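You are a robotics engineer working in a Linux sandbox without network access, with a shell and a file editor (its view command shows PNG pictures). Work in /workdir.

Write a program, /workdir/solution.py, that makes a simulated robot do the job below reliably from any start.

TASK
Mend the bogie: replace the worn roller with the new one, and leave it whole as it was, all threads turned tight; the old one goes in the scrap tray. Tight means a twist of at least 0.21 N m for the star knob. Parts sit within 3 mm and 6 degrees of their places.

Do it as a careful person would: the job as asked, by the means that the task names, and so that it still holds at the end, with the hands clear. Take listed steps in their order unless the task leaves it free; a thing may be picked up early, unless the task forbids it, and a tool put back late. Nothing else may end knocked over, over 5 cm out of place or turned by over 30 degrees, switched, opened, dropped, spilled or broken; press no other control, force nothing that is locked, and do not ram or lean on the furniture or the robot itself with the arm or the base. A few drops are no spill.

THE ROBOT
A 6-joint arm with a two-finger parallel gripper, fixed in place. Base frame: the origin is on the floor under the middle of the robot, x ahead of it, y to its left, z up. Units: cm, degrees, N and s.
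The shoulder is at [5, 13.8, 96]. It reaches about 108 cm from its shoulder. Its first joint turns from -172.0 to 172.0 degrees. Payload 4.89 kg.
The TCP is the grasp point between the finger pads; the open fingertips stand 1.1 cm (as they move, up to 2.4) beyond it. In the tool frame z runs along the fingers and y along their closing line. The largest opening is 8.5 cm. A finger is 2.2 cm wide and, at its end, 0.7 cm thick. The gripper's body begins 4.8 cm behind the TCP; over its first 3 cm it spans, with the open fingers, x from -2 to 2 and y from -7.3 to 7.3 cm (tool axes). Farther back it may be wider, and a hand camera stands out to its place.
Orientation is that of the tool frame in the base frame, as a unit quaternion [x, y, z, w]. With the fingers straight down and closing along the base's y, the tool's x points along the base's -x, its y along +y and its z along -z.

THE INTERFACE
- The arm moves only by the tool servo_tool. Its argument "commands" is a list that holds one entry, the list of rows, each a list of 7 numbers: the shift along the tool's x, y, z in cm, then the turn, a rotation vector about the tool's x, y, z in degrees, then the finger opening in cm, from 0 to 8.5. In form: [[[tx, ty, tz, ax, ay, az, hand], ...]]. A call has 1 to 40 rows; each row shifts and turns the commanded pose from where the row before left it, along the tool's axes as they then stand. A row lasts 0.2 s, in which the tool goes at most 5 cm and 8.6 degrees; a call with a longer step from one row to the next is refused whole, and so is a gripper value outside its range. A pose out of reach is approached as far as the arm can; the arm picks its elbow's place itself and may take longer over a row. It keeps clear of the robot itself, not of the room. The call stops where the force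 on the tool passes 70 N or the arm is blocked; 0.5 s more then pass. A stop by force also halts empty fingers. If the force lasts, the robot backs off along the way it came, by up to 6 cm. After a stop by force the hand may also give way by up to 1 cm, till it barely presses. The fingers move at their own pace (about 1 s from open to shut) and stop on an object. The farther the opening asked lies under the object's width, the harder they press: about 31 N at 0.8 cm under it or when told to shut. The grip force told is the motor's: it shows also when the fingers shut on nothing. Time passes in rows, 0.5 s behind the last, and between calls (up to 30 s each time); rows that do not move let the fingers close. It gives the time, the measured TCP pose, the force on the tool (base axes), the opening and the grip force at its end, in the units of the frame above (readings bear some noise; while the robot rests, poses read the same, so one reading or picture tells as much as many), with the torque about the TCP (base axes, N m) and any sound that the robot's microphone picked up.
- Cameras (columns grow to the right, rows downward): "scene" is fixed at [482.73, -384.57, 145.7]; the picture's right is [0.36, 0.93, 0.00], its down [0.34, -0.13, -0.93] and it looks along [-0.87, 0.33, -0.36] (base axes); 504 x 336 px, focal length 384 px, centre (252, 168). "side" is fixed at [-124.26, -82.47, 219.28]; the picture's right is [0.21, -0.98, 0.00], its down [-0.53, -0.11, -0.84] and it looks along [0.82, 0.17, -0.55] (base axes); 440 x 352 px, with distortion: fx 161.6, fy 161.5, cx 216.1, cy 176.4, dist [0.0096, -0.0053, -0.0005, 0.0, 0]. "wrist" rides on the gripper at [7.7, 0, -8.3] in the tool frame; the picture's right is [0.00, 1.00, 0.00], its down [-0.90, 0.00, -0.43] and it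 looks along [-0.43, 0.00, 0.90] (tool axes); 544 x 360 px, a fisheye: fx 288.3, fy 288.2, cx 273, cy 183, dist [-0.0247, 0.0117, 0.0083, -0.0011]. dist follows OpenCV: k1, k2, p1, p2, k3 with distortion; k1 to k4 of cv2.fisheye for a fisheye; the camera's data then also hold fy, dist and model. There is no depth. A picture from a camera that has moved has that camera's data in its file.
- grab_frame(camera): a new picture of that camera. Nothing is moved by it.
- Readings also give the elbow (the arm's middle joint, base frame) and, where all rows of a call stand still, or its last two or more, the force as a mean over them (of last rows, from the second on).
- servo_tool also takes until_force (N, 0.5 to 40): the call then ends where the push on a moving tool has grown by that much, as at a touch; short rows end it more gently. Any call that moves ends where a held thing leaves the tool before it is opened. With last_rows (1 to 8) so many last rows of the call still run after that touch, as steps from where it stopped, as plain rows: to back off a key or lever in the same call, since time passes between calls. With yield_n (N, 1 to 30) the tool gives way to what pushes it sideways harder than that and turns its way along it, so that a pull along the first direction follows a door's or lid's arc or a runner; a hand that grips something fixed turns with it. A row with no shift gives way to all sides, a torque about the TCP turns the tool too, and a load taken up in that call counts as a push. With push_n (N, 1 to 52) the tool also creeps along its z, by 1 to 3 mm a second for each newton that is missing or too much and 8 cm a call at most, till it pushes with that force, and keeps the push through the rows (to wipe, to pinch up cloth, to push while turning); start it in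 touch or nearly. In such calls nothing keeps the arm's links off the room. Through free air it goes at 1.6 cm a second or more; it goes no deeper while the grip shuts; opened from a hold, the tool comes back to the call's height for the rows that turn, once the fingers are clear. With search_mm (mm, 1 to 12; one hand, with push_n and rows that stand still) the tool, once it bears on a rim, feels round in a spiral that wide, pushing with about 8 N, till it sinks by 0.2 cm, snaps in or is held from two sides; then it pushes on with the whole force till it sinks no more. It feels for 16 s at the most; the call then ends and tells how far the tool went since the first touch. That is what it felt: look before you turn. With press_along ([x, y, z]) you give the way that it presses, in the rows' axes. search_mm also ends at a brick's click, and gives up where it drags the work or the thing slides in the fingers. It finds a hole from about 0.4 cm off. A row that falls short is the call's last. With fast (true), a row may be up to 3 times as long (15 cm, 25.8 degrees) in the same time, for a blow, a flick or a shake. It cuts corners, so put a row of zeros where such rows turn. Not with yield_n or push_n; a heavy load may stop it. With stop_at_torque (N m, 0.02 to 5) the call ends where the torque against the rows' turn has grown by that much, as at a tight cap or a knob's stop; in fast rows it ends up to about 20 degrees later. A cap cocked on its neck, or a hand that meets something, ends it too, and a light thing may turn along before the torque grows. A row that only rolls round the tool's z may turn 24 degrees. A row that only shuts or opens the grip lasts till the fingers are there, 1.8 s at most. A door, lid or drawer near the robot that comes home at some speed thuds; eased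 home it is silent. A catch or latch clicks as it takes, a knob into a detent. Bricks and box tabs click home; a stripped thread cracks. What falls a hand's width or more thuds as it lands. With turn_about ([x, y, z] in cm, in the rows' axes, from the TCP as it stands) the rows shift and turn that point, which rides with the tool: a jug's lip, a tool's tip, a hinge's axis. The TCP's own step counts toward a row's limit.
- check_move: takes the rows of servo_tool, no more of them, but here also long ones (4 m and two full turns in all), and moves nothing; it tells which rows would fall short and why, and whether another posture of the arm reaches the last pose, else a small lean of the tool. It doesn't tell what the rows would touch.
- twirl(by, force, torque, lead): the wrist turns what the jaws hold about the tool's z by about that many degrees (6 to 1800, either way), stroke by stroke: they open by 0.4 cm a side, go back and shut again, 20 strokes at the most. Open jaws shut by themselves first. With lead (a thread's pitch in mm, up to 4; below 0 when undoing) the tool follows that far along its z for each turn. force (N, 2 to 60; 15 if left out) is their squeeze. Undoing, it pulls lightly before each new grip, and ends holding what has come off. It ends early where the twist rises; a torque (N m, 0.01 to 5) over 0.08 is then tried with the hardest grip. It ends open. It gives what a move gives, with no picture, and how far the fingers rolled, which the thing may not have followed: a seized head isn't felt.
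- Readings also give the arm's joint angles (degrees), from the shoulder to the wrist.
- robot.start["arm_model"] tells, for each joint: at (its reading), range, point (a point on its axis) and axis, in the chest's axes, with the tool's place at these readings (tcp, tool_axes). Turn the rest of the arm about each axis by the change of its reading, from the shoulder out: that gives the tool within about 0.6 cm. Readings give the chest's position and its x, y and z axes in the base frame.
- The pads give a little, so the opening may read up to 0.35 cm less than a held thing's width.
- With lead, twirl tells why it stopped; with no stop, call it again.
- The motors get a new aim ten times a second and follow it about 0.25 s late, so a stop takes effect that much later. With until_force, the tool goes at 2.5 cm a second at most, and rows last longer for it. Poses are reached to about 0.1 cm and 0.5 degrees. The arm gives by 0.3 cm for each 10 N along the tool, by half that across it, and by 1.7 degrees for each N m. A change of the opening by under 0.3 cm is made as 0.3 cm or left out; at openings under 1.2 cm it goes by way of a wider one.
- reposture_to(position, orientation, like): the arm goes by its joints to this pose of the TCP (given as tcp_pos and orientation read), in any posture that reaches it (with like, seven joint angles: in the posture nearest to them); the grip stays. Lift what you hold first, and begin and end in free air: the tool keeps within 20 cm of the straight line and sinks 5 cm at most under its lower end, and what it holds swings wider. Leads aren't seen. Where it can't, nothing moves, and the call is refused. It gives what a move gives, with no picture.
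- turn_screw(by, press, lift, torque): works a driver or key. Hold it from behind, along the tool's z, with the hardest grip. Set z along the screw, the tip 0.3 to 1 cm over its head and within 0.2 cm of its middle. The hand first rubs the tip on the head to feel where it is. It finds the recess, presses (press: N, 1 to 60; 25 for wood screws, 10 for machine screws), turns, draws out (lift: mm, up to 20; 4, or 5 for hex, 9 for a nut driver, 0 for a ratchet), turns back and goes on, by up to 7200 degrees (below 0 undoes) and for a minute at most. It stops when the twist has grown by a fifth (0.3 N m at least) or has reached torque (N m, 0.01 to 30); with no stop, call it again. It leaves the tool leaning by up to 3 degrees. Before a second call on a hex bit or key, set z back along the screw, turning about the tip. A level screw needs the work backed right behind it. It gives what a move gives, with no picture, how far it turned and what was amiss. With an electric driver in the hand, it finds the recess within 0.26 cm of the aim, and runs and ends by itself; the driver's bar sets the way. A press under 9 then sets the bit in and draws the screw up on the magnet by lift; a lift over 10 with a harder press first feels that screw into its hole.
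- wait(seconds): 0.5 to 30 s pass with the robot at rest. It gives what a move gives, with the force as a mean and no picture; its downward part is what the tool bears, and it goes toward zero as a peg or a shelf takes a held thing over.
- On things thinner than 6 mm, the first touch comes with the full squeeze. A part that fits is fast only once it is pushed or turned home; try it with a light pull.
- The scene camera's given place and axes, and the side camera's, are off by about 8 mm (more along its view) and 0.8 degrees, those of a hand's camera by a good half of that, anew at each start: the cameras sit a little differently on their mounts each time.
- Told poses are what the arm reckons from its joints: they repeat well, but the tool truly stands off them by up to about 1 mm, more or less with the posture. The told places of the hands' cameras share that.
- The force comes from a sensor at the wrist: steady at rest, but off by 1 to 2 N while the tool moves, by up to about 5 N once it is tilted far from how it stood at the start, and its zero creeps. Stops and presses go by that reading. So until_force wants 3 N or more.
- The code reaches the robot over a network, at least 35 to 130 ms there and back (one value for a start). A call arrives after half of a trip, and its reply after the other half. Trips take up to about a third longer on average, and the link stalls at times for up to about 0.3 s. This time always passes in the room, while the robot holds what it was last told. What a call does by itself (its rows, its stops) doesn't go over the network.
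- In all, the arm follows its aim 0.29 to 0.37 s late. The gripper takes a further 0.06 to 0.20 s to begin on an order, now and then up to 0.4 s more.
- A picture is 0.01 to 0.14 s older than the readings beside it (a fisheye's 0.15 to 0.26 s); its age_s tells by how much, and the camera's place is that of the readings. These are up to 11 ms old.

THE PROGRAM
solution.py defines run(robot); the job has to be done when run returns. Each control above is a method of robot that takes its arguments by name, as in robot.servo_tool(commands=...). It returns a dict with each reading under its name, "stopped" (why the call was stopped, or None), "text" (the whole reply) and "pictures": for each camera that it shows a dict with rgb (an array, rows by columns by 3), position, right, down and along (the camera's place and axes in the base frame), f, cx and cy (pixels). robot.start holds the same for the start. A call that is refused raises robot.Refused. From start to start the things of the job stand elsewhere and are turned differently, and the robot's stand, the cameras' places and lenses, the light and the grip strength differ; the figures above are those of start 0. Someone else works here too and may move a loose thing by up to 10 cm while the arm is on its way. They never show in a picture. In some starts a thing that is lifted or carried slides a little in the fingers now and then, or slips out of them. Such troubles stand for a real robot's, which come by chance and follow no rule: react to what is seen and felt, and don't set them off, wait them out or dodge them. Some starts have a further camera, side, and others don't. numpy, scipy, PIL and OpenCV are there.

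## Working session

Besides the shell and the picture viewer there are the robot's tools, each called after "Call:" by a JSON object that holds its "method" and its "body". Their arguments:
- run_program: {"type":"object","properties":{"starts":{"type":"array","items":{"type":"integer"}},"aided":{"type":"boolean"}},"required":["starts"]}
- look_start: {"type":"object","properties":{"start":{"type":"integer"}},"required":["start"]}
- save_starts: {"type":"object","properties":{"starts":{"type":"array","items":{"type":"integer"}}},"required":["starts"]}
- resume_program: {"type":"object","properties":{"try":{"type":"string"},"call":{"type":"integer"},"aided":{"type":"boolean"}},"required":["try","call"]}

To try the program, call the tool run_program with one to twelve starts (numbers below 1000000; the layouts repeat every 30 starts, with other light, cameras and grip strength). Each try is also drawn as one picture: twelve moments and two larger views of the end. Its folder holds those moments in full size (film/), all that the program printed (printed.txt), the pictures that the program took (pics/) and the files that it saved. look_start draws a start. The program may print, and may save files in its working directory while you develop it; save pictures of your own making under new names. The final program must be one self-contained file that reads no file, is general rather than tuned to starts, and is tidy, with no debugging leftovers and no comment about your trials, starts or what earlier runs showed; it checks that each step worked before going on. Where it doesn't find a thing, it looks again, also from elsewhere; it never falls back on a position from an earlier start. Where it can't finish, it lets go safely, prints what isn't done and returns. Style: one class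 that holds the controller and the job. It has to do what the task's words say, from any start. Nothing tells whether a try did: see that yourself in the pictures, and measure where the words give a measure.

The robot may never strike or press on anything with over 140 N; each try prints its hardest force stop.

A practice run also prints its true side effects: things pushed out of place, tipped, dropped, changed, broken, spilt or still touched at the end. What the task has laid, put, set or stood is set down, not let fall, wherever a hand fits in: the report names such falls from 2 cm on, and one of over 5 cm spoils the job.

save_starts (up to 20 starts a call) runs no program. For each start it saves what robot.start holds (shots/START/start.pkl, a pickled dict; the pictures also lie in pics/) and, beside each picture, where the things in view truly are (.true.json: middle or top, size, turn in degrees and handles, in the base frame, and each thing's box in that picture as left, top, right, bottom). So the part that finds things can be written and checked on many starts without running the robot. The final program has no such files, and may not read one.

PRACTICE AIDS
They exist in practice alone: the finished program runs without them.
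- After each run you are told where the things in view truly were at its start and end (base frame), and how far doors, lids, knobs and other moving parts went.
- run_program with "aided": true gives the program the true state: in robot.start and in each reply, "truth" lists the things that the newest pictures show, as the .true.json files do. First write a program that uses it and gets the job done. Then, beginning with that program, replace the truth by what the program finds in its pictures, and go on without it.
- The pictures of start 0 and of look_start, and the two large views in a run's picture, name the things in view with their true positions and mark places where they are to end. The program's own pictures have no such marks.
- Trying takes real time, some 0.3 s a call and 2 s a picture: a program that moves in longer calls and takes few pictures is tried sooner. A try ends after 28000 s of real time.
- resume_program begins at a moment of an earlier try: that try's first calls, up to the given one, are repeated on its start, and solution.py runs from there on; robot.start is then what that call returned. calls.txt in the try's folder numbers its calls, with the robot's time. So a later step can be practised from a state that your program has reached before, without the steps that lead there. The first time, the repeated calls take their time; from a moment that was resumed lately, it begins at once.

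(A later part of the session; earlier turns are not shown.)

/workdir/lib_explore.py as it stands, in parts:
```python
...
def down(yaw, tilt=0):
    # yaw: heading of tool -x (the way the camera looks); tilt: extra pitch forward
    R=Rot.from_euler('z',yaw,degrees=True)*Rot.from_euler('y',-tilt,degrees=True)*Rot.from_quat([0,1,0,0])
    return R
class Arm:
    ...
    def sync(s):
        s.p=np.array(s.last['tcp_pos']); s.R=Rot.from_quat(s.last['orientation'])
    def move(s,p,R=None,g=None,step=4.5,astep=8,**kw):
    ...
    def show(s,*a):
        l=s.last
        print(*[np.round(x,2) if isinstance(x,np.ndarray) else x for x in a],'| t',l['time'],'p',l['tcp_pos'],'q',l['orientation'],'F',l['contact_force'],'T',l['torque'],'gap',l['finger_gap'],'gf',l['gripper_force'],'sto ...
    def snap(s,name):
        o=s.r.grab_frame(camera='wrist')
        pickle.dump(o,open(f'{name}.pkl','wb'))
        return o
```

View /workdir/pics/leaf1.png

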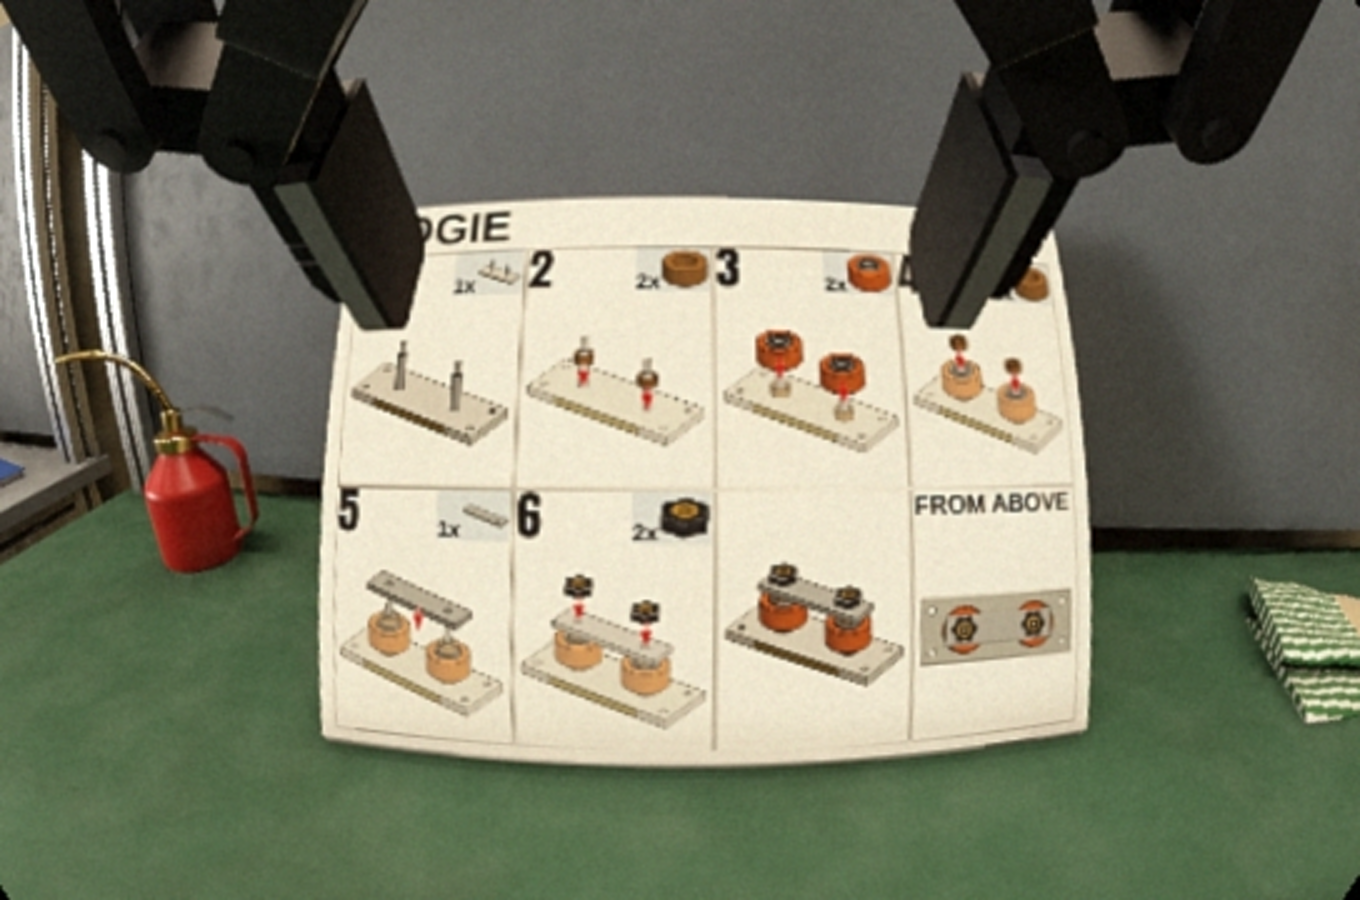

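View /workdir/pics/b1.png

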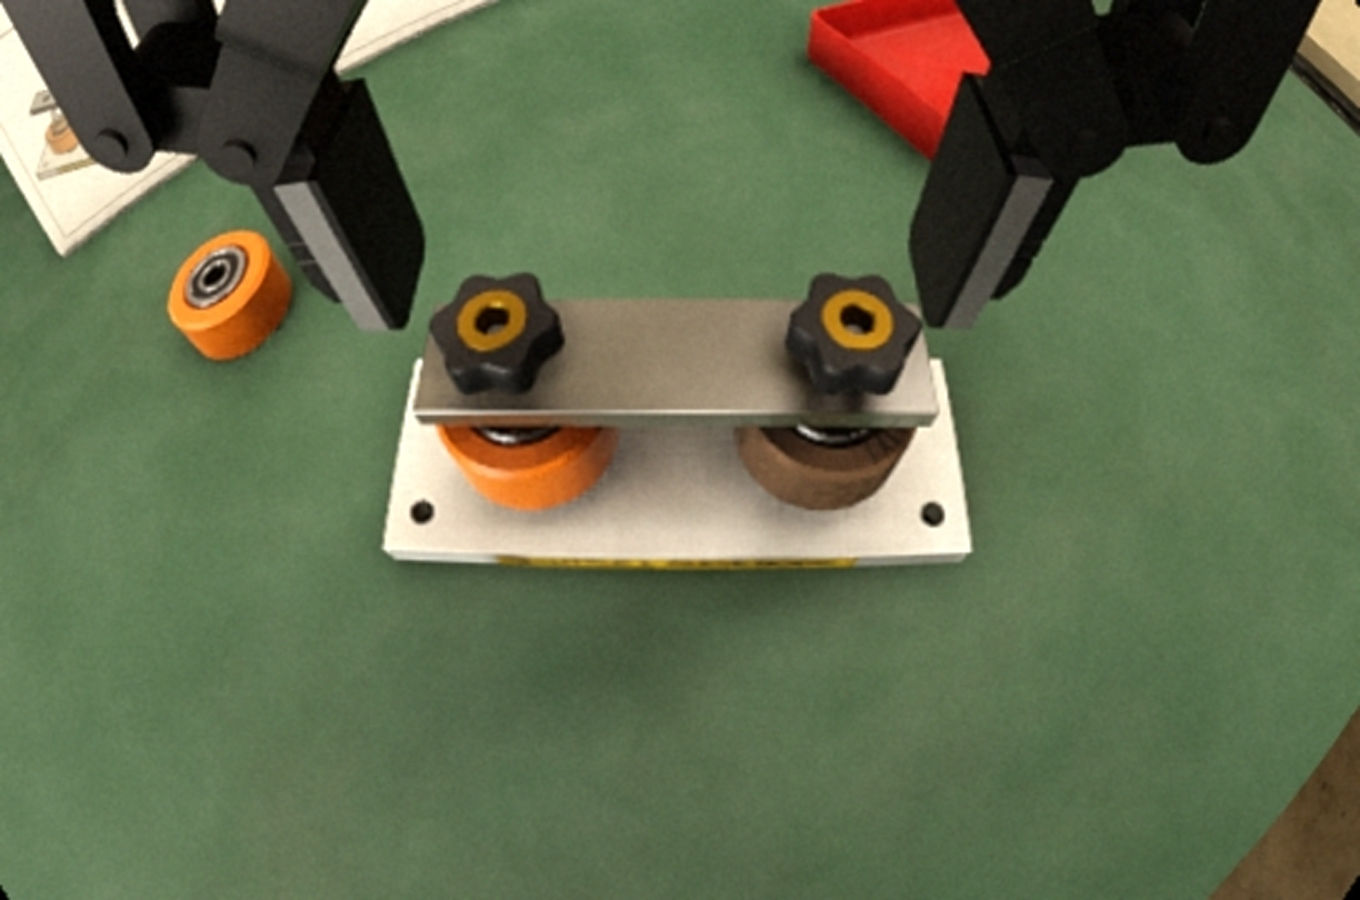

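View /workdir/pics/b3.png

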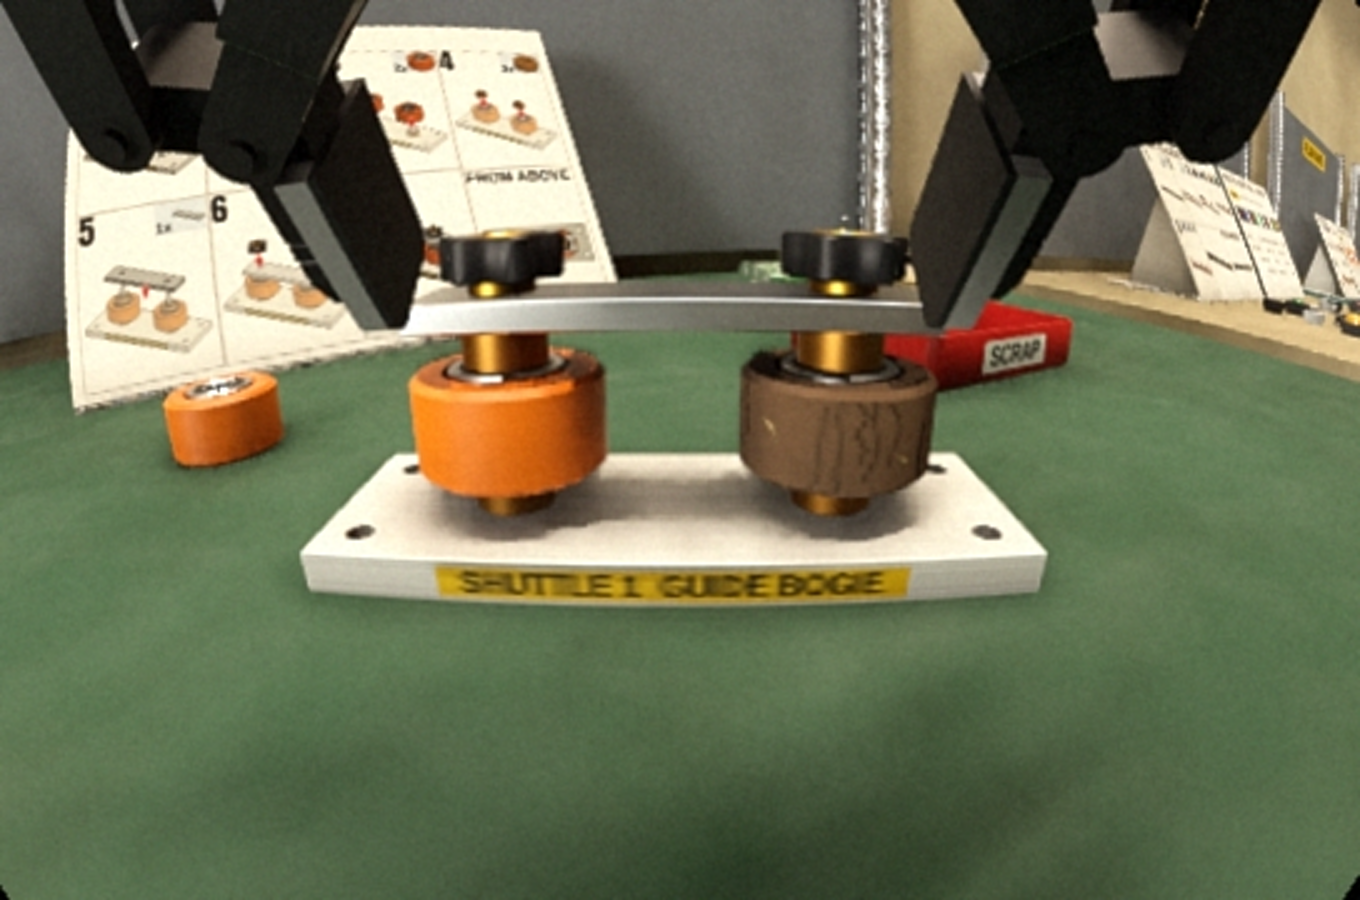

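View /workdir/pics/a0.png

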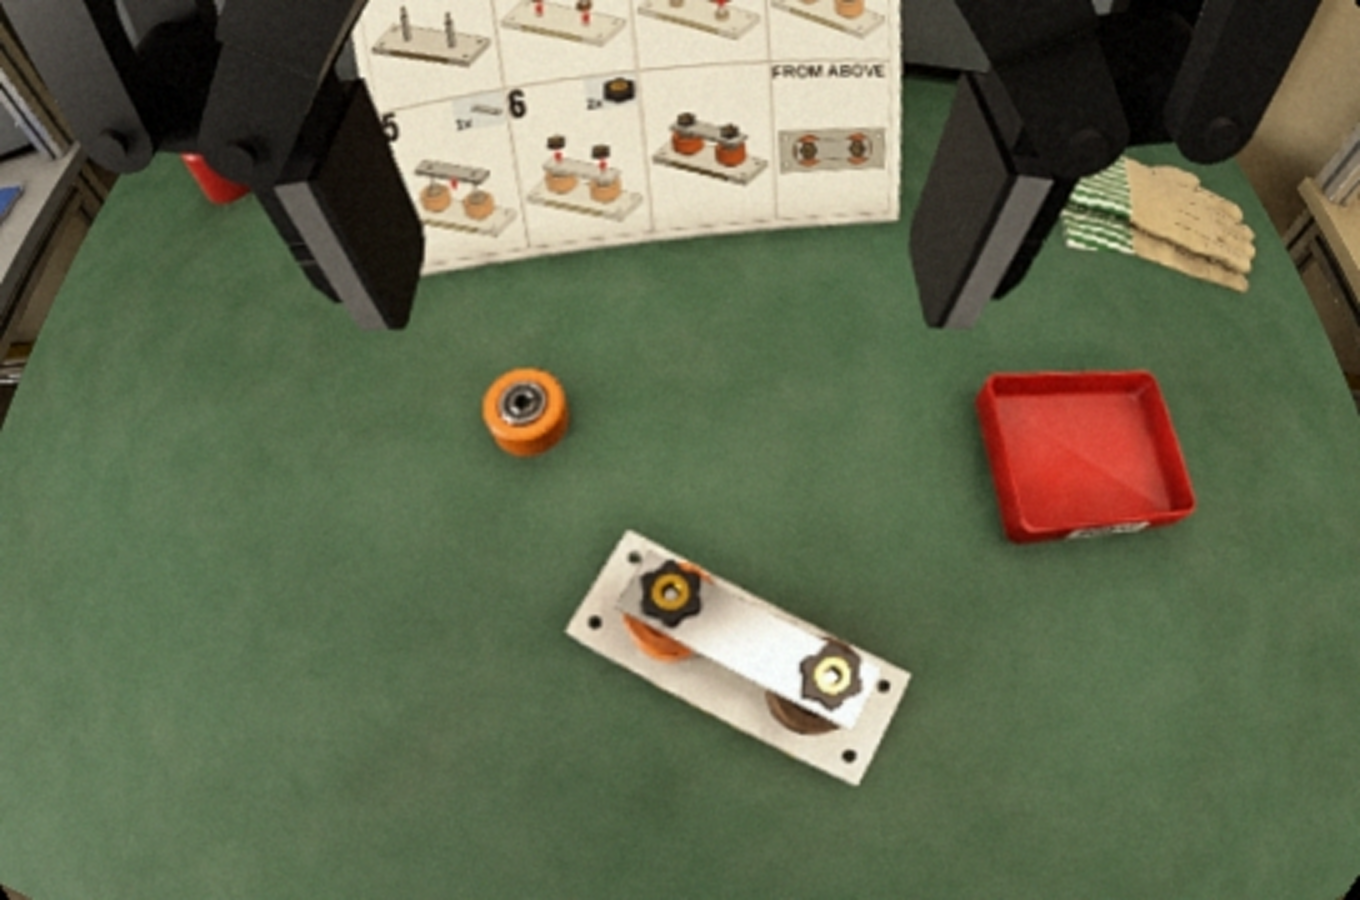

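View /workdir/pics/r1.png

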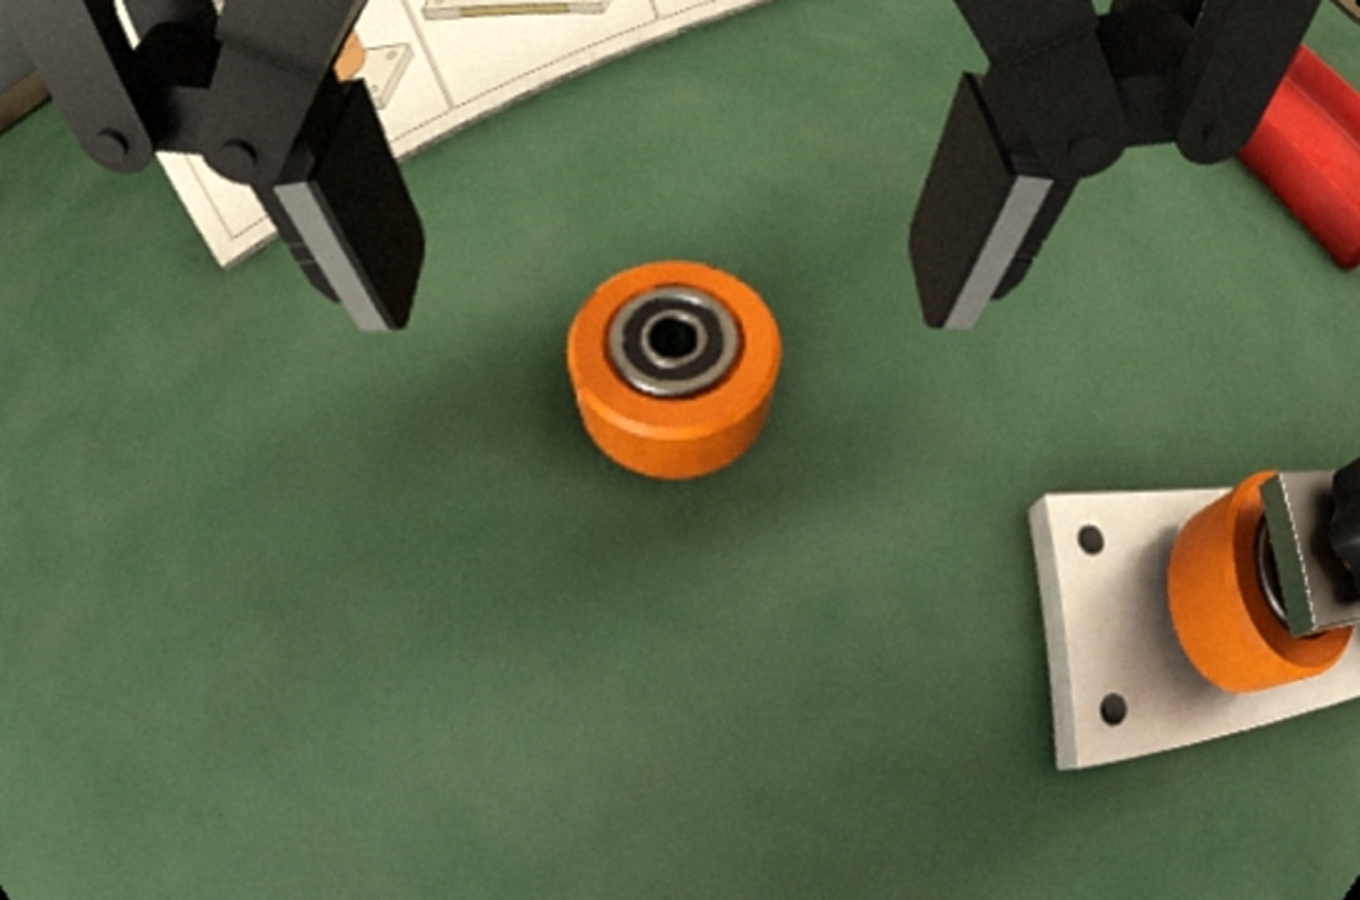

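```bash
cd /workdir; cat lib_explore.py > solution.py; cat >> solution.py <<'E'
def run(robot):
    a=Arm(robot)
    a.move([20,40,95],down(61))
    for g in (8.5,7,5.5,4.5,3.3,2.4,1.5):
        a.move([15,42,78],g=g); a.move([15,42,77],g=g)
        a.move([15,42,74.5],step=0.1,until_force=4)
        a.last=robot.wait(seconds=0.5); a.show('touch',g)
    a.move([15,42,95],g=5)
    B=np.array([33.6,44.1]); u=np.array([np.cos(np.radians(-29)),np.sin(np.radians(-29))])
    K=B+4.6*u
    a.move([*K,92],down(61)); 
    a.move([*K,83.9]); a.snap('k0')
    a.move([*K,83.9],g=2.5); a.snap('k1')
    for i in range(4):
        a.last=robot.twirl(by=-720,lead=-1.25,force=20); print(a.last['text']); a.sync()
        o=a.snap(f'k{i+2}'); print([t for t in o['truth'] if 'knob' in t['name'] or 'base' in t['name']])
        if a.last['gripper_force']>5: break
E
```

```text
(no output)
```

Call:
{"method": "run_program", "body": {"starts": [4], "aided": true}}

```text
start 4: the program ran to its end; ended at 282 s after 43 calls; force stops 0; side effects: gu knob1 is still touched; picture: runs/005_start4/film.png
truly, at the start (base frame, cm): bogie base middle [33.6, 44.1, 78.1], turned -29.0 degrees; roller middle [29.6, 46.3, 77.8], turned -29.0 degrees; roller middle [19.5, 60.5, 75.5], turned -134.0 degrees; bridge plate middle [33.6, 44.1, 80.9], turned -29.0 degrees; star knob middle [29.6, 46.3, 82.1], turned -29.0 degrees; star knob middle [37.6, 41.8, 82.1], turned -29.0 degrees; worn roller middle [37.6, 41.8, 77.8], turned -29.0 degrees; scrap top [60.0, 57.2, 74.4], turned 3.0 degrees; leaflet middle [26.5, 86.4, 87.3], turned 8.0 degrees
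truly, at the end (base frame, cm): bogie base middle [33.6, 44.1, 78.1], turned -29.0 degrees; roller middle [29.6, 46.3, 77.8], turned -29.0 degrees; roller middle [19.5, 60.5, 75.5], turned -134.0 degrees; bridge plate middle [33.6, 44.1, 80.9], turned -29.0 degrees; star knob middle [37.7, 41.9, 83.3], turned 101.0 degrees; worn roller middle [37.6, 41.8, 77.8], turned -29.0 degrees; scrap tray middle [60.0, 57.2, 75.6], turned 3.0 degrees
, 'centre': [37.6, 41.8, 82.3], 'size': [3.3, 3.3, 1.6], 'yaw': -30.0, 'tilt': 0, 'foot_top_z': [81.5, 83.1]}]
time: 200.7
tcp_pos: [37.6, 41.9, 84.48]
orientation: [-0.505, 0.863, -0.006, 0.0]
contact_force: [-0.2, 0.5, 0.2]
mean force: [-0.03, 0.59, 0.26]
torque: [-0.1, -0.01, -0.01]
finger_gap: 4.85
gripper_force: 0.1
joint angles: [38.5, 18.0, 0.0, 117.0, 134.9, 90.7, -22.2]
elbow: [15.8, 8.7, 136.41]
chest position: [-0.01, 0.0, 95.99]
chest axes: [[1.0, 0.0, 0.0], [0.0, 1.0, 0.0], [0.0, 0.0, 1.0]]
fingers rolled: -720.0
strokes: 6
[{'name': 'bogie base', 'centre': [33.6, 44.1, 78.1], 'size': [20.0, 7.6, 8.2], 'yaw': -29.0, 'tilt': 0, 'foot_top_z': [74.0, 82.2]}, {'name': 'star knob', 'centre': [29.6, 46.3, 82.1], 'size': [3.3, 3.3, 1.6], 'yaw': -29.0, 'tilt': 0, 'foot_top_z': [81.3, 82.9]}, {'name': 'star knob', 'centre': [37.6, 41.8, 82.6], 'size': [3.3, 3.3, 1.6], 'yaw': -29.0, 'tilt': 0, 'foot_top_z': [81.8, 83.4]}]
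time: 272.0
tcp_pos: [37.59, 41.88, 84.75]
orientation: [-0.504, 0.864, -0.004, 0.002]
contact_force: [-0.1, 0.7, 0.0]
mean force: [-0.08, 0.68, -0.21]
torque: [-0.11, -0.02, -0.01]
finger_gap: 4.85
gripper_force: 0.1
joint angles: [38.4, 17.6, 0.0, 117.2, 135.0, 90.5, -22.1]
elbow: [15.59, 8.49, 136.48]
chest position: [-0.01, 0.0, 95.99]
chest axes: [[1.0, 0.0, 0.0], [0.0, 1.0, 0.0], [0.0, 0.0, 1.0]]
fingers rolled: -720.0
strokes: 6
[{'name': 'bogie base', 'centre': [33.6, 44.1, 78.1], 'size': [20.0, 7.6, 8.2], 'yaw': -29.0, 'tilt': 0, 'foot_top_z': [74.0, 82.2]}, {'name': 'star knob', 'centre': [29.6, 46.3, 82.1], 'size': [3.3, 3.3, 1.6], 'yaw': -29.0, 'tilt': 0, 'foot_top_z': [81.3, 82.9]}, {'name': 'star knob', 'centre': [37.6, 41.8, 82.8], 'size': [3.3, 3.3, 1.6], 'yaw': -30.0, 'tilt': 0, 'foot_top_z': [82.0, 83.6]}]
time: 281.3
tcp_pos: [37.59, 41.92, 85.25]
orientation: [0.996, 0.093, 0.004, 0.002]
contact_force: [-0.3, 0.4, -0.6]
torque: [-0.09, -0.04, -0.01]
finger_gap: 3.24
gripper_force: 30.2
joint angles: [38.4, 17.0, 0.0, 116.9, 134.2, 90.5, -152.2]
elbow: [15.29, 8.3, 136.6]
chest position: [-0.01, 0.0, 95.99]
chest axes: [[1.0, 0.0, 0.0], [0.0, 1.0, 0.0], [0.0, 0.0, 1.0]]
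fingers rolled: -130.0
strokes: 2
stopped: it has come off its thread and is still held
[{'name': 'bogie base', 'centre': [33.6, 44.1, 78.1], 'size': [20.0, 7.6, 8.2], 'yaw': -29.0, 'tilt': 0, 'foot_top_z': [74.0, 82.2]}, {'name': 'star knob', 'centre': [37.7, 41.9, 83.3], 'size': [3.3, 3.3, 1.6], 'yaw': 101.0, 'tilt': 1, 'foot_top_z': [82.5, 84.2]}]
```

```bash
cd /workdir; cut -c1-260 runs/005_start4/printed.txt | grep -v "^chest\|^elbow\|^joint" | head -70; cat > mont.py <<'E'
import cv2,pickle,sys,numpy as np
def load(f):
    if f.endswith('.pkl'):
        o=pickle.load(open(f,'rb')); o=o['pictures']['wrist'] if 'pictures' in o else o
        return np.ascontiguousarray(o['rgb'][::-1,::-1,::-1])
    return cv2.imread(f)[::-1,::-1].copy()
def mont(files,out='pics/m.png',cols=3,crop=None,scale=1):
    ims=[]
    for f in files:
        im=load(f)
        if crop: im=im[crop[1]:crop[3],crop[0]:crop[2]]
        im=cv2.resize(im,None,fx=scale,fy=scale,interpolation=cv2.INTER_CUBIC)
        cv2.putText(im,f.split('/')[-1][:-4],(3,14),0,0.5,(0,255,255),1); ims.append(im)
    while len(ims)%cols: ims.append(np.zeros_like(ims[0]))
    cv2.imwrite(out,np.vstack([np.hstack(ims[i:i+cols]) for i in range(0,len(ims),cols)]))
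if __name__=='__main__':
    cols=int(sys.argv[1]); scale=float(sys.argv[2]); crop=None if sys.argv[3]=='-' else list(map(int,sys.argv[3].split(',')))
    mont(sys.argv[4:],cols=cols,scale=scale,crop=crop)
E
python3 mont.py 3 2 162,20,382,220 runs/005_start4/k*.pkl
```

```text
move [20, 40, 95] | t 2.4 p [19.97, 40.02, 95.05] q [-0.507, 0.862, 0.001, 0.002] F [-0.1, -0.1, -0.1] T [-0.03, -0.02, 0.0] gap 8.52 gf 0.1 stop None pics []
move [15, 42, 78] | t 4.0 p [14.93, 42.03, 78.08] q [-0.507, 0.862, -0.001, 0.002] F [-0.2, 0.5, 0.2] T [-0.09, -0.02, 0.0] gap 8.52 gf 0.1 stop None pics []
move [15, 42, 77] | t 5.1 p [14.93, 42.03, 77.05] q [-0.507, 0.862, 0.001, 0.003] F [0.2, -0.2, 0.0] T [0.0, 0.03, -0.01] gap 8.52 gf 0.1 stop None pics []
move [15, 42, 74.5] | t 10.3 p [14.93, 42.03, 75.03] q [-0.507, 0.862, 0.0, 0.002] F [0.1, 0.0, 0.9] T [-0.02, 0.01, 0.0] gap 8.52 gf 0.2 stop stopped in row 23: the force on the tool changed by as much as was asked; the commanded pose now lies on the row's li
touch 8.5 | t 11.4 p [14.93, 42.03, 75.03] q [-0.507, 0.862, 0.0, 0.002] F [0.0, -0.1, 0.6] T [-0.01, 0.0, -0.01] gap 8.52 gf 0.5 stop None pics []
move [15, 42, 78] | t 13.2 p [15.06, 41.97, 78.03] q [-0.507, 0.862, 0.0, 0.002] F [0.0, 0.2, -0.6] T [-0.06, 0.0, -0.02] gap 7.03 gf 0.0 stop None pics []
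move [15, 42, 77] | t 14.2 p [15.07, 41.95, 77.01] q [-0.507, 0.862, 0.0, 0.002] F [0.5, 0.0, 0.2] T [-0.04, 0.06, -0.02] gap 7.03 gf 0.1 stop None pics []
move [15, 42, 74.5] | t 18.4 p [15.05, 41.96, 75.58] q [-0.507, 0.862, 0.001, 0.002] F [0.5, 0.1, 0.9] T [-0.04, 0.07, 0.0] gap 7.03 gf 0.6 stop stopped in row 18: the force on the tool changed by as much as was asked; the commanded pose now lies on the row's 
touch 7 | t 19.5 p [15.05, 41.96, 75.58] q [-0.507, 0.862, 0.0, 0.002] F [0.6, 0.1, 0.8] T [-0.05, 0.09, 0.01] gap 7.03 gf 0.3 stop None pics []
move [15, 42, 78] | t 21.2 p [14.95, 42.07, 77.95] q [-0.507, 0.862, 0.0, 0.002] F [-0.2, 0.0, 0.0] T [-0.03, -0.03, -0.02] gap 5.52 gf 0.1 stop None pics []
move [15, 42, 77] | t 22.2 p [14.97, 42.06, 76.98] q [-0.507, 0.862, 0.0, 0.002] F [0.0, 0.0, 0.1] T [-0.02, -0.02, -0.01] gap 5.52 gf 0.0 stop None pics []
move [15, 42, 74.5] | t 25.5 p [14.98, 42.08, 75.94] q [-0.507, 0.862, 0.001, 0.002] F [0.0, 0.0, 0.9] T [-0.03, 0.01, 0.01] gap 5.52 gf 0.1 stop stopped in row 13: the force on the tool changed by as much as was asked; the commanded pose now lies on the row's
touch 5.5 | t 26.6 p [14.98, 42.08, 75.94] q [-0.507, 0.862, 0.0, 0.002] F [-0.2, 0.2, 0.6] T [-0.05, -0.03, 0.01] gap 5.52 gf 0.0 stop None pics []
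move [15, 42, 78] | t 28.3 p [15.02, 42.0, 78.0] q [-0.507, 0.862, 0.0, 0.002] F [-0.2, 0.3, -0.2] T [-0.05, -0.01, -0.01] gap 4.51 gf 0.0 stop None pics []
move [15, 42, 77] | t 29.3 p [15.03, 42.0, 76.99] q [-0.507, 0.862, 0.0, 0.002] F [0.0, 0.0, 0.2] T [-0.02, -0.02, 0.0] gap 4.51 gf 0.2 stop None pics []
move [15, 42, 74.5] | t 32.2 p [14.99, 41.97, 76.1] q [-0.507, 0.862, 0.001, 0.002] F [-0.1, -0.2, 0.9] T [-0.03, -0.01, -0.01] gap 4.51 gf 0.2 stop stopped in row 11: the force on the tool changed by as much as was asked; the commanded pose now lies on the ro
touch 4.5 | t 33.3 p [14.99, 41.97, 76.11] q [-0.507, 0.862, 0.0, 0.002] F [-0.2, 0.1, 0.8] T [-0.04, -0.04, -0.01] gap 4.51 gf 0.0 stop None pics []
move [15, 42, 78] | t 35.0 p [14.99, 41.99, 78.04] q [-0.507, 0.862, 0.0, 0.002] F [0.2, 0.3, -0.1] T [-0.07, 0.05, -0.01] gap 3.36 gf 0.1 stop None pics []
move [15, 42, 77] | t 36.1 p [15.0, 42.0, 77.02] q [-0.507, 0.862, 0.0, 0.002] F [0.2, 0.4, 0.2] T [-0.1, 0.04, 0.0] gap 3.31 gf 0.2 stop None pics []
move [15, 42, 74.5] | t 38.7 p [15.01, 42.0, 76.26] q [-0.507, 0.862, 0.001, 0.002] F [-0.1, 0.2, 0.7] T [-0.09, -0.01, 0.02] gap 3.31 gf 0.1 stop stopped in row 10: the force on the tool changed by as much as was asked; the commanded pose now lies on the row'
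touch 3.3 | t 39.8 p [15.01, 42.0, 76.27] q [-0.507, 0.862, 0.0, 0.002] F [-0.1, 0.6, 0.1] T [-0.11, -0.03, 0.01] gap 3.31 gf 0.0 stop None pics []
move [15, 42, 78] | t 41.5 p [15.01, 42.03, 77.99] q [-0.507, 0.862, 0.0, 0.002] F [-0.1, 0.4, -0.4] T [-0.09, -0.01, -0.02] gap 2.45 gf 0.0 stop None pics []
move [15, 42, 77] | t 42.5 p [15.0, 41.99, 77.02] q [-0.507, 0.862, 0.0, 0.002] F [-0.2, 0.0, -0.2] T [-0.01, -0.04, -0.01] gap 2.45 gf 0.0 stop None pics []
move [15, 42, 74.5] | t 44.9 p [15.02, 41.99, 76.31] q [-0.507, 0.862, 0.001, 0.002] F [-0.2, 0.4, 0.4] T [-0.08, -0.02, 0.0] gap 2.45 gf 0.0 stop stopped in row 9: the force on the tool changed by as much as was asked; the commanded pose now lies on the row's
touch 2.4 | t 46.1 p [15.02, 41.99, 76.32] q [-0.507, 0.862, 0.0, 0.002] F [-0.2, 0.3, 0.0] T [-0.08, -0.02, 0.01] gap 2.45 gf 0.0 stop None pics []
move [15, 42, 78] | t 47.8 p [14.99, 42.09, 77.99] q [-0.507, 0.862, 0.0, 0.002] F [0.3, 0.2, -0.5] T [-0.07, 0.03, -0.03] gap 1.56 gf 0.1 stop None pics []
move [15, 42, 77] | t 48.8 p [14.99, 42.01, 77.03] q [-0.507, 0.862, 0.0, 0.002] F [0.0, 0.8, 0.0] T [-0.15, 0.0, 0.0] gap 1.51 gf 0.0 stop None pics []
move [15, 42, 74.5] | t 51.2 p [14.97, 42.02, 76.37] q [-0.507, 0.862, 0.001, 0.002] F [-0.1, 0.0, 0.5] T [-0.02, 0.0, -0.01] gap 1.51 gf 0.1 stop stopped in row 9: the force on the tool changed by as much as was asked; the commanded pose now lies on the row's
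touch 1.5 | t 52.4 p [14.97, 42.02, 76.37] q [-0.507, 0.862, 0.0, 0.002] F [-0.2, 0.1, 0.6] T [-0.04, -0.02, -0.01] gap 1.51 gf 0.0 stop None pics []
move [15, 42, 95] | t 54.2 p [15.1, 42.06, 95.01] q [-0.507, 0.862, 0.002, 0.003] F [0.2, 0.1, 0.2] T [-0.04, 0.0, 0.01] gap 5.04 gf 0.0 stop None pics []
move [np.float64(37.62325065284122), np.float64(41.86987574686685), 92] | t 56.2 p [37.73, 41.96, 91.95] q [-0.507, 0.862, -0.001, -0.003] F [0.1, 0.2, 0.1] T [-0.08, 0.02, -0.01] gap 5.04 gf 0.2 stop None pics []
move [np.float64(37.62325065284122), np.float64(41.86987574686685), 83.9] | t 57.4 p [37.7, 41.98, 83.87] q [-0.507, 0.862, -0.002, -0.003] F [0.0, -0.1, 0.0] T [0.0, -0.02, -0.01] gap 5.04 gf 0.1 stop None pics []
move [np.float64(37.62325065284122), np.float64(41.86987574686685), 83.9] | t 59.9 p [37.67, 41.98, 83.86] q [-0.507, 0.862, -0.001, -0.002] F [-0.3, 0.1, 0.4] T [-0.04, -0.03, 0.0] gap 3.24 gf 30.1 stop None pics []
time: 128.4
tcp_pos: [37.61, 41.92, 84.24]
orientation: [-0.505, 0.863, -0.007, 0.0]
contact_force: [-0.2, 0.4, -0.1]
mean force: [-0.18, 0.66, -0.18]
torque: [-0.07, -0.02, -0.01]
finger_gap: 4.85
gripper_force: 0.0
fingers rolled: -720.0
strokes: 6
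[{'name': 'bogie base', 'centre': [33.6, 44.1, 78.1], 'size': [20.0, 7.6, 8.2], 'yaw': -29.0, 'tilt': 0, 'foot_top_z': [74.0, 82.2]}, {'name': 'star knob', 'centre': [29.6, 46.3, 82.1], 'size': [3.3, 3.3, 1.6], 'yaw': -29.0, 'tilt': 0, 'foot_top_z': [81.3, 82.
time: 200.7
tcp_pos: [37.6, 41.9, 84.48]
orientation: [-0.505, 0.863, -0.006, 0.0]
contact_force: [-0.2, 0.5, 0.2]
mean force: [-0.03, 0.59, 0.26]
torque: [-0.1, -0.01, -0.01]
finger_gap: 4.85
gripper_force: 0.1
fingers rolled: -720.0
strokes: 6
[{'name': 'bogie base', 'centre': [33.6, 44.1, 78.1], 'size': [20.0, 7.6, 8.2], 'yaw': -29.0, 'tilt': 0, 'foot_top_z': [74.0, 82.2]}, {'name': 'star knob', 'centre': [29.6, 46.3, 82.1], 'size': [3.3, 3.3, 1.6], 'yaw': -29.0, 'tilt': 0, 'foot_top_z': [81.3, 82.
time: 272.0
tcp_pos: [37.59, 41.88, 84.75]
orientation: [-0.504, 0.864, -0.004, 0.002]
contact_force: [-0.1, 0.7, 0.0]
mean force: [-0.08, 0.68, -0.21]
torque: [-0.11, -0.02, -0.01]
finger_gap: 4.85
gripper_force: 0.1
fingers rolled: -720.0
strokes: 6
[{'name': 'bogie base', 'centre': [33.6, 44.1, 78.1], 'size': [20.0, 7.6, 8.2], 'yaw': -29.0, 'tilt': 0, 'foot_top_z': [74.0, 82.2]}, {'name': 'star knob', 'centre': [29.6, 46.3, 82.1], 'size': [3.3, 3.3, 1.6], 'yaw': -29.0, 'tilt': 0, 'foot_top_z': [81.3, 82.
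time: 281.3
tcp_pos: [37.59, 41.92, 85.25]
orientation: [0.996, 0.093, 0.004, 0.002]
contact_force: [-0.3, 0.4, -0.6]
```

View /workdir/pics/m.png

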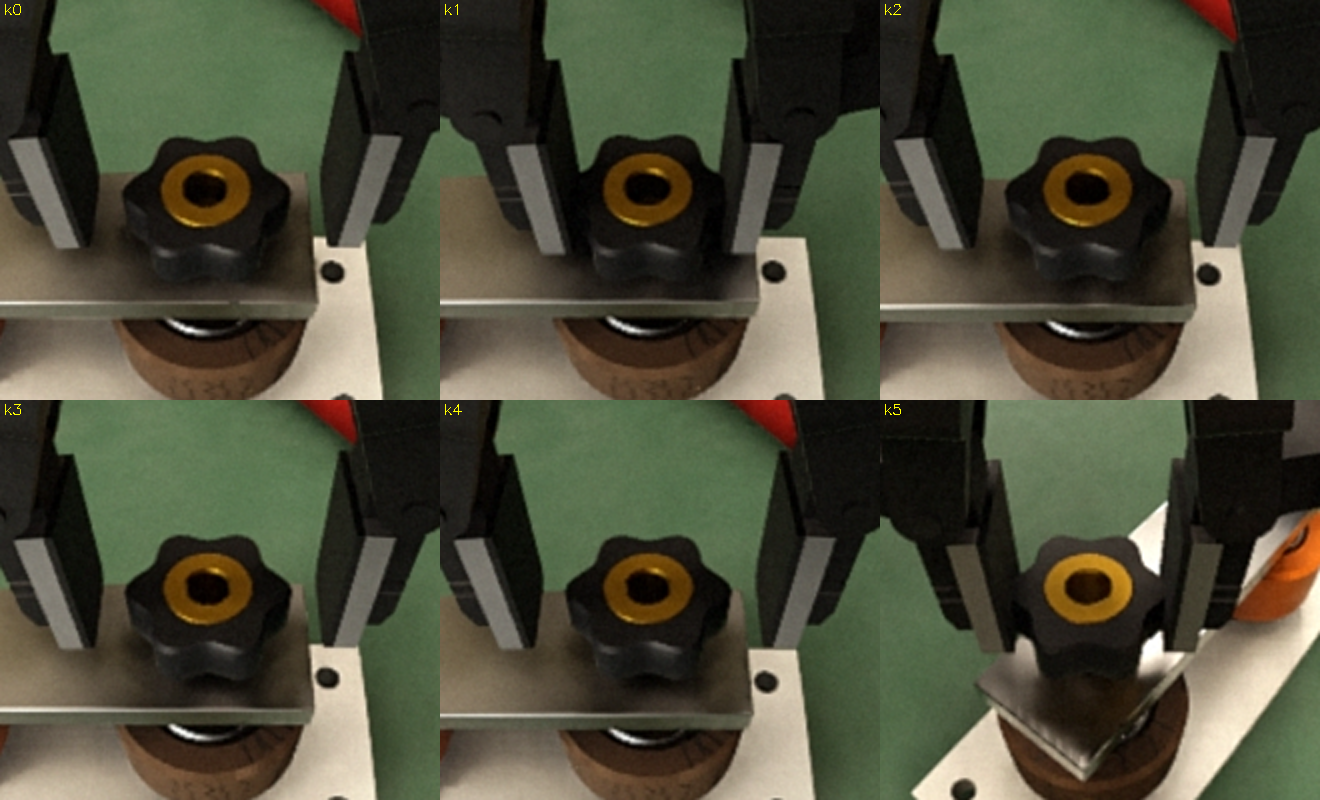

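```bash
cd /workdir; tail -4 runs/005_start4/calls.txt; cat lib_explore.py > solution.py; cat >> solution.py <<'E'
import time
def tr(o,*names):
    for t in o.get('truth',[]):
        if any(n in t['name'] for n in names): print('     ',t['name'],t.get('centre'),t['yaw'],t.get('tilt'))
def run(robot):
    a=Arm(robot); a.g=2.5
    t0=time.time()
    B=np.array([33.6,44.1]); u=np.array([np.cos(np.radians(-29)),np.sin(np.radians(-29))]); v=np.array([-u[1],u[0]])
    K=B+4.6*u; K0=B-4.6*u
    a.move([*K,88]); a.snap('h0')
    P1=B+12*v+6*u
    a.move([*P1,88],down(61)); a.move([*P1,78]); a.move([*P1,75.5],step=0.1,until_force=4); a.snap('h1')
    a.sync(); a.move(a.p,g=5); a.move([*P1,88]); tr(a.snap('h2'),'knob')
    print('real',time.time()-t0)
    a.move([*K0,90],down(61-30-120)); print(a.last['text'])
    a.move([*K0,83.9],g=4.5)
    for i in range(6):
        rows=[[0,0,0,0,0,0,2.2]]+[[0,0,-0.125*20/360,0,0,-20,2.2]]*15
        a.last=robot.servo_tool(commands=[rows]); a.show('undo')
        rows=[[0,0,0,0,0,0,4.5]]+[[0,0,0,0,0,20,4.5]]*15
        a.last=robot.servo_tool(commands=[rows]); a.show('back')
    tr(a.snap('h3'),'knob','base')
    print('real',time.time()-t0)
    for i in range(3):
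        rows=[[0,0,0,0,0,0,2.2]]+[[0,0,-0.125*20/360,0,0,-20,2.2]]*15
        a.last=robot.servo_tool(commands=[rows]); a.show('undo')
        a.last=robot.servo_tool(commands=[[[0,0,-0.1,0,0,0,2.2]]*5],until_force=5); a.show('pull')
        if not a.last['stopped']: break
        rows=[[0,0,0,0,0,0,4.5]]+[[0,0,0,0,0,20,4.5]]*15
        a.last=robot.servo_tool(commands=[rows]); a.show('back')
    a.sync(); a.g=2.2
    a.move([*K0,88]); tr(a.snap('h4'),'knob','base')
    P0=B+12*v-1*u
    a.move([*P0,88],down(61)); a.move([*P0,78]); a.move([*P0,75.5],step=0.1,until_force=4); a.snap('h5')
    a.sync(); a.move(a.p,g=5); a.move([*P0,90]); tr(a.snap('h6'),'knob')
    a.move([*(B-3*v),89],down(61),g=8.5); a.snap('p0')
    a.move([*B,89],down(-29),g=5.5); a.snap('p1')
    a.move([*B,82.3]); a.snap('p2')
    a.move([*B,82.3],g=2.6); a.snap('p3')
    a.move([*B,85],step=0.3,until_force=15); tr(a.snap('p4'),'plate','base','spacer')
    print('real',time.time()-t0)
E
```

```text
40 272.0 s twirl
41 272.1 s grab_frame
42 281.3 s twirl
43 281.4 s grab_frame
```

Call:
{"method": "resume_program", "body": {"try": "runs/005_start4", "call": 42, "aided": true}}

```text
start 4: the program ran to its end; ended at 397 s after 48 calls; force stops 0; side effects: gu bridge is still touched; picture: runs/006_start4/film.png
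truly, at the start (base frame, cm): bogie base middle [33.6, 44.1, 78.1], turned -29.0 degrees; roller middle [29.6, 46.3, 77.8], turned -29.0 degrees; roller middle [19.5, 60.5, 75.5], turned -134.0 degrees; bridge plate middle [33.6, 44.1, 80.9], turned -29.0 degrees; star knob middle [29.6, 46.3, 82.1], turned -29.0 degrees; star knob middle [37.6, 41.8, 82.1], turned -29.0 degrees; worn roller middle [37.6, 41.8, 77.8], turned -29.0 degrees; scrap top [60.0, 57.2, 74.4], turned 3.0 degrees; leaflet middle [26.5, 86.4, 87.3], turned 8.0 degrees
truly, at the end (base frame, cm): bogie base middle [33.6, 44.1, 78.1], turned -29.0 degrees; bronze spacer middle [29.6, 46.3, 79.8], turned -29.0 degrees; roller middle [29.6, 46.3, 77.8], turned -29.0 degrees; roller middle [19.5, 60.5, 75.5], turned -134.0 degrees; bridge plate middle [33.6, 44.1, 83.6], turned -29.0 degrees; star knob middle [38.6, 55.1, 74.8], turned 50.0 degrees; star knob middle [44.7, 51.7, 74.8], turned -29.0 degrees; scrap top [60.0, 57.2, 74.4], turned 3.0 degrees; scrap tray middle [60.0, 57.2, 75.6], turned 3.0 degrees; leaflet middle [26.5, 86.4, 87.3], turned 8.0 degrees
e [33.6, 44.1, 78.1] -29.0 0
      star knob [29.6, 46.3, 86.1] -150.0 0
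      star knob [44.7, 51.7, 74.8] -29.0 0
move [np.float64(38.54309573581665), np.float64(55.08024610591909), 88] | t 376.8 p [38.49, 55.16, 88.07] q [-0.513, 0.859, -0.002, -0.001] F [-0.1, 0.7, -0.9] T [-0.12, 0.0, 0.01] gap 3.19 gf 28.7 stop None pics []
move [np.float64(38.54309573581665), np.float64(55.08024610591909), 78] | t 378.2 p [38.55, 55.16, 78.1] q [-0.509, 0.861, -0.002, -0.001] F [-0.1, 0.9, -0.3] T [-0.14, -0.01, 0.0] gap 3.19 gf 29.2 stop None pics []
move [np.float64(38.54309573581665), np.float64(55.08024610591909), 75.5] | t 382.2 p [38.53, 55.13, 76.76] q [-0.509, 0.861, -0.002, -0.001] F [0.0, 0.7, 0.5] T [-0.09, 0.0, -0.01] gap 3.19 gf 29.3 stop stopped in row 17: the force on the tool changed by as much as was asked; the commanded pose now lies on the row's line, as far along as the tool got pics []
move [38.53 55.13 76.76] | t 383.8 p [38.53, 55.13, 76.75] q [-0.509, 0.861, -0.002, -0.001] F [0.0, 0.5, -0.2] T [-0.09, 0.03, 0.0] gap 4.99 gf 0.0 stop None pics []
move [np.float64(38.54309573581665), np.float64(55.08024610591909), 90] | t 385.2 p [38.43, 55.04, 90.03] q [-0.509, 0.861, -0.001, 0.0] F [0.1, 0.4, 0.0] T [-0.09, 0.02, -0.02] gap 4.99 gf 0.1 stop None pics []
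      star knob [38.6, 55.1, 74.8] 50.0 0
      star knob [44.7, 51.7, 74.8] -29.0 0
move [np.float64(32.14557113926099), np.float64(41.476140878581816), 89] | t 387.0 p [32.14, 41.43, 88.9] q [-0.509, 0.861, 0.002, 0.001] F [-0.3, 0.8, -0.2] T [-0.13, -0.03, 0.0] gap 8.52 gf 0.0 stop None pics []
move [np.float64(33.6), np.float64(44.1), 89] | t 390.4 p [33.62, 44.1, 88.93] q [0.247, 0.969, -0.001, 0.0] F [-0.2, 0.5, -0.3] T [-0.09, -0.04, 0.01] gap 5.52 gf 0.0 stop None pics []
move [np.float64(33.6), np.float64(44.1), 82.3] | t 391.9 p [33.62, 44.09, 82.28] q [0.247, 0.969, -0.001, 0.0] F [-0.1, 0.4, -0.3] T [-0.09, -0.01, -0.01] gap 5.52 gf 0.1 stop None pics []
move [np.float64(33.6), np.float64(44.1), 82.3] | t 393.5 p [33.61, 44.08, 82.26] q [0.247, 0.969, -0.001, 0.0] F [-0.1, 0.4, -0.3] T [-0.1, -0.03, -0.05] gap 3.6 gf 29.0 stop None pics []
move [np.float64(33.6), np.float64(44.1), 85] | t 396.4 p [33.58, 44.05, 84.96] q [0.247, 0.969, -0.001, 0.0] F [-0.1, 0.4, -3.3] T [-0.08, -0.03, 0.0] gap 3.6 gf 28.6 stop None pics []
      bogie base [33.6, 44.1, 78.1] -29.0 0
      bronze spacer [29.6, 46.3, 79.8] -29.0 0
      bridge plate [33.6, 44.1, 83.6] -29.0 0
real 356.59790897369385
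```

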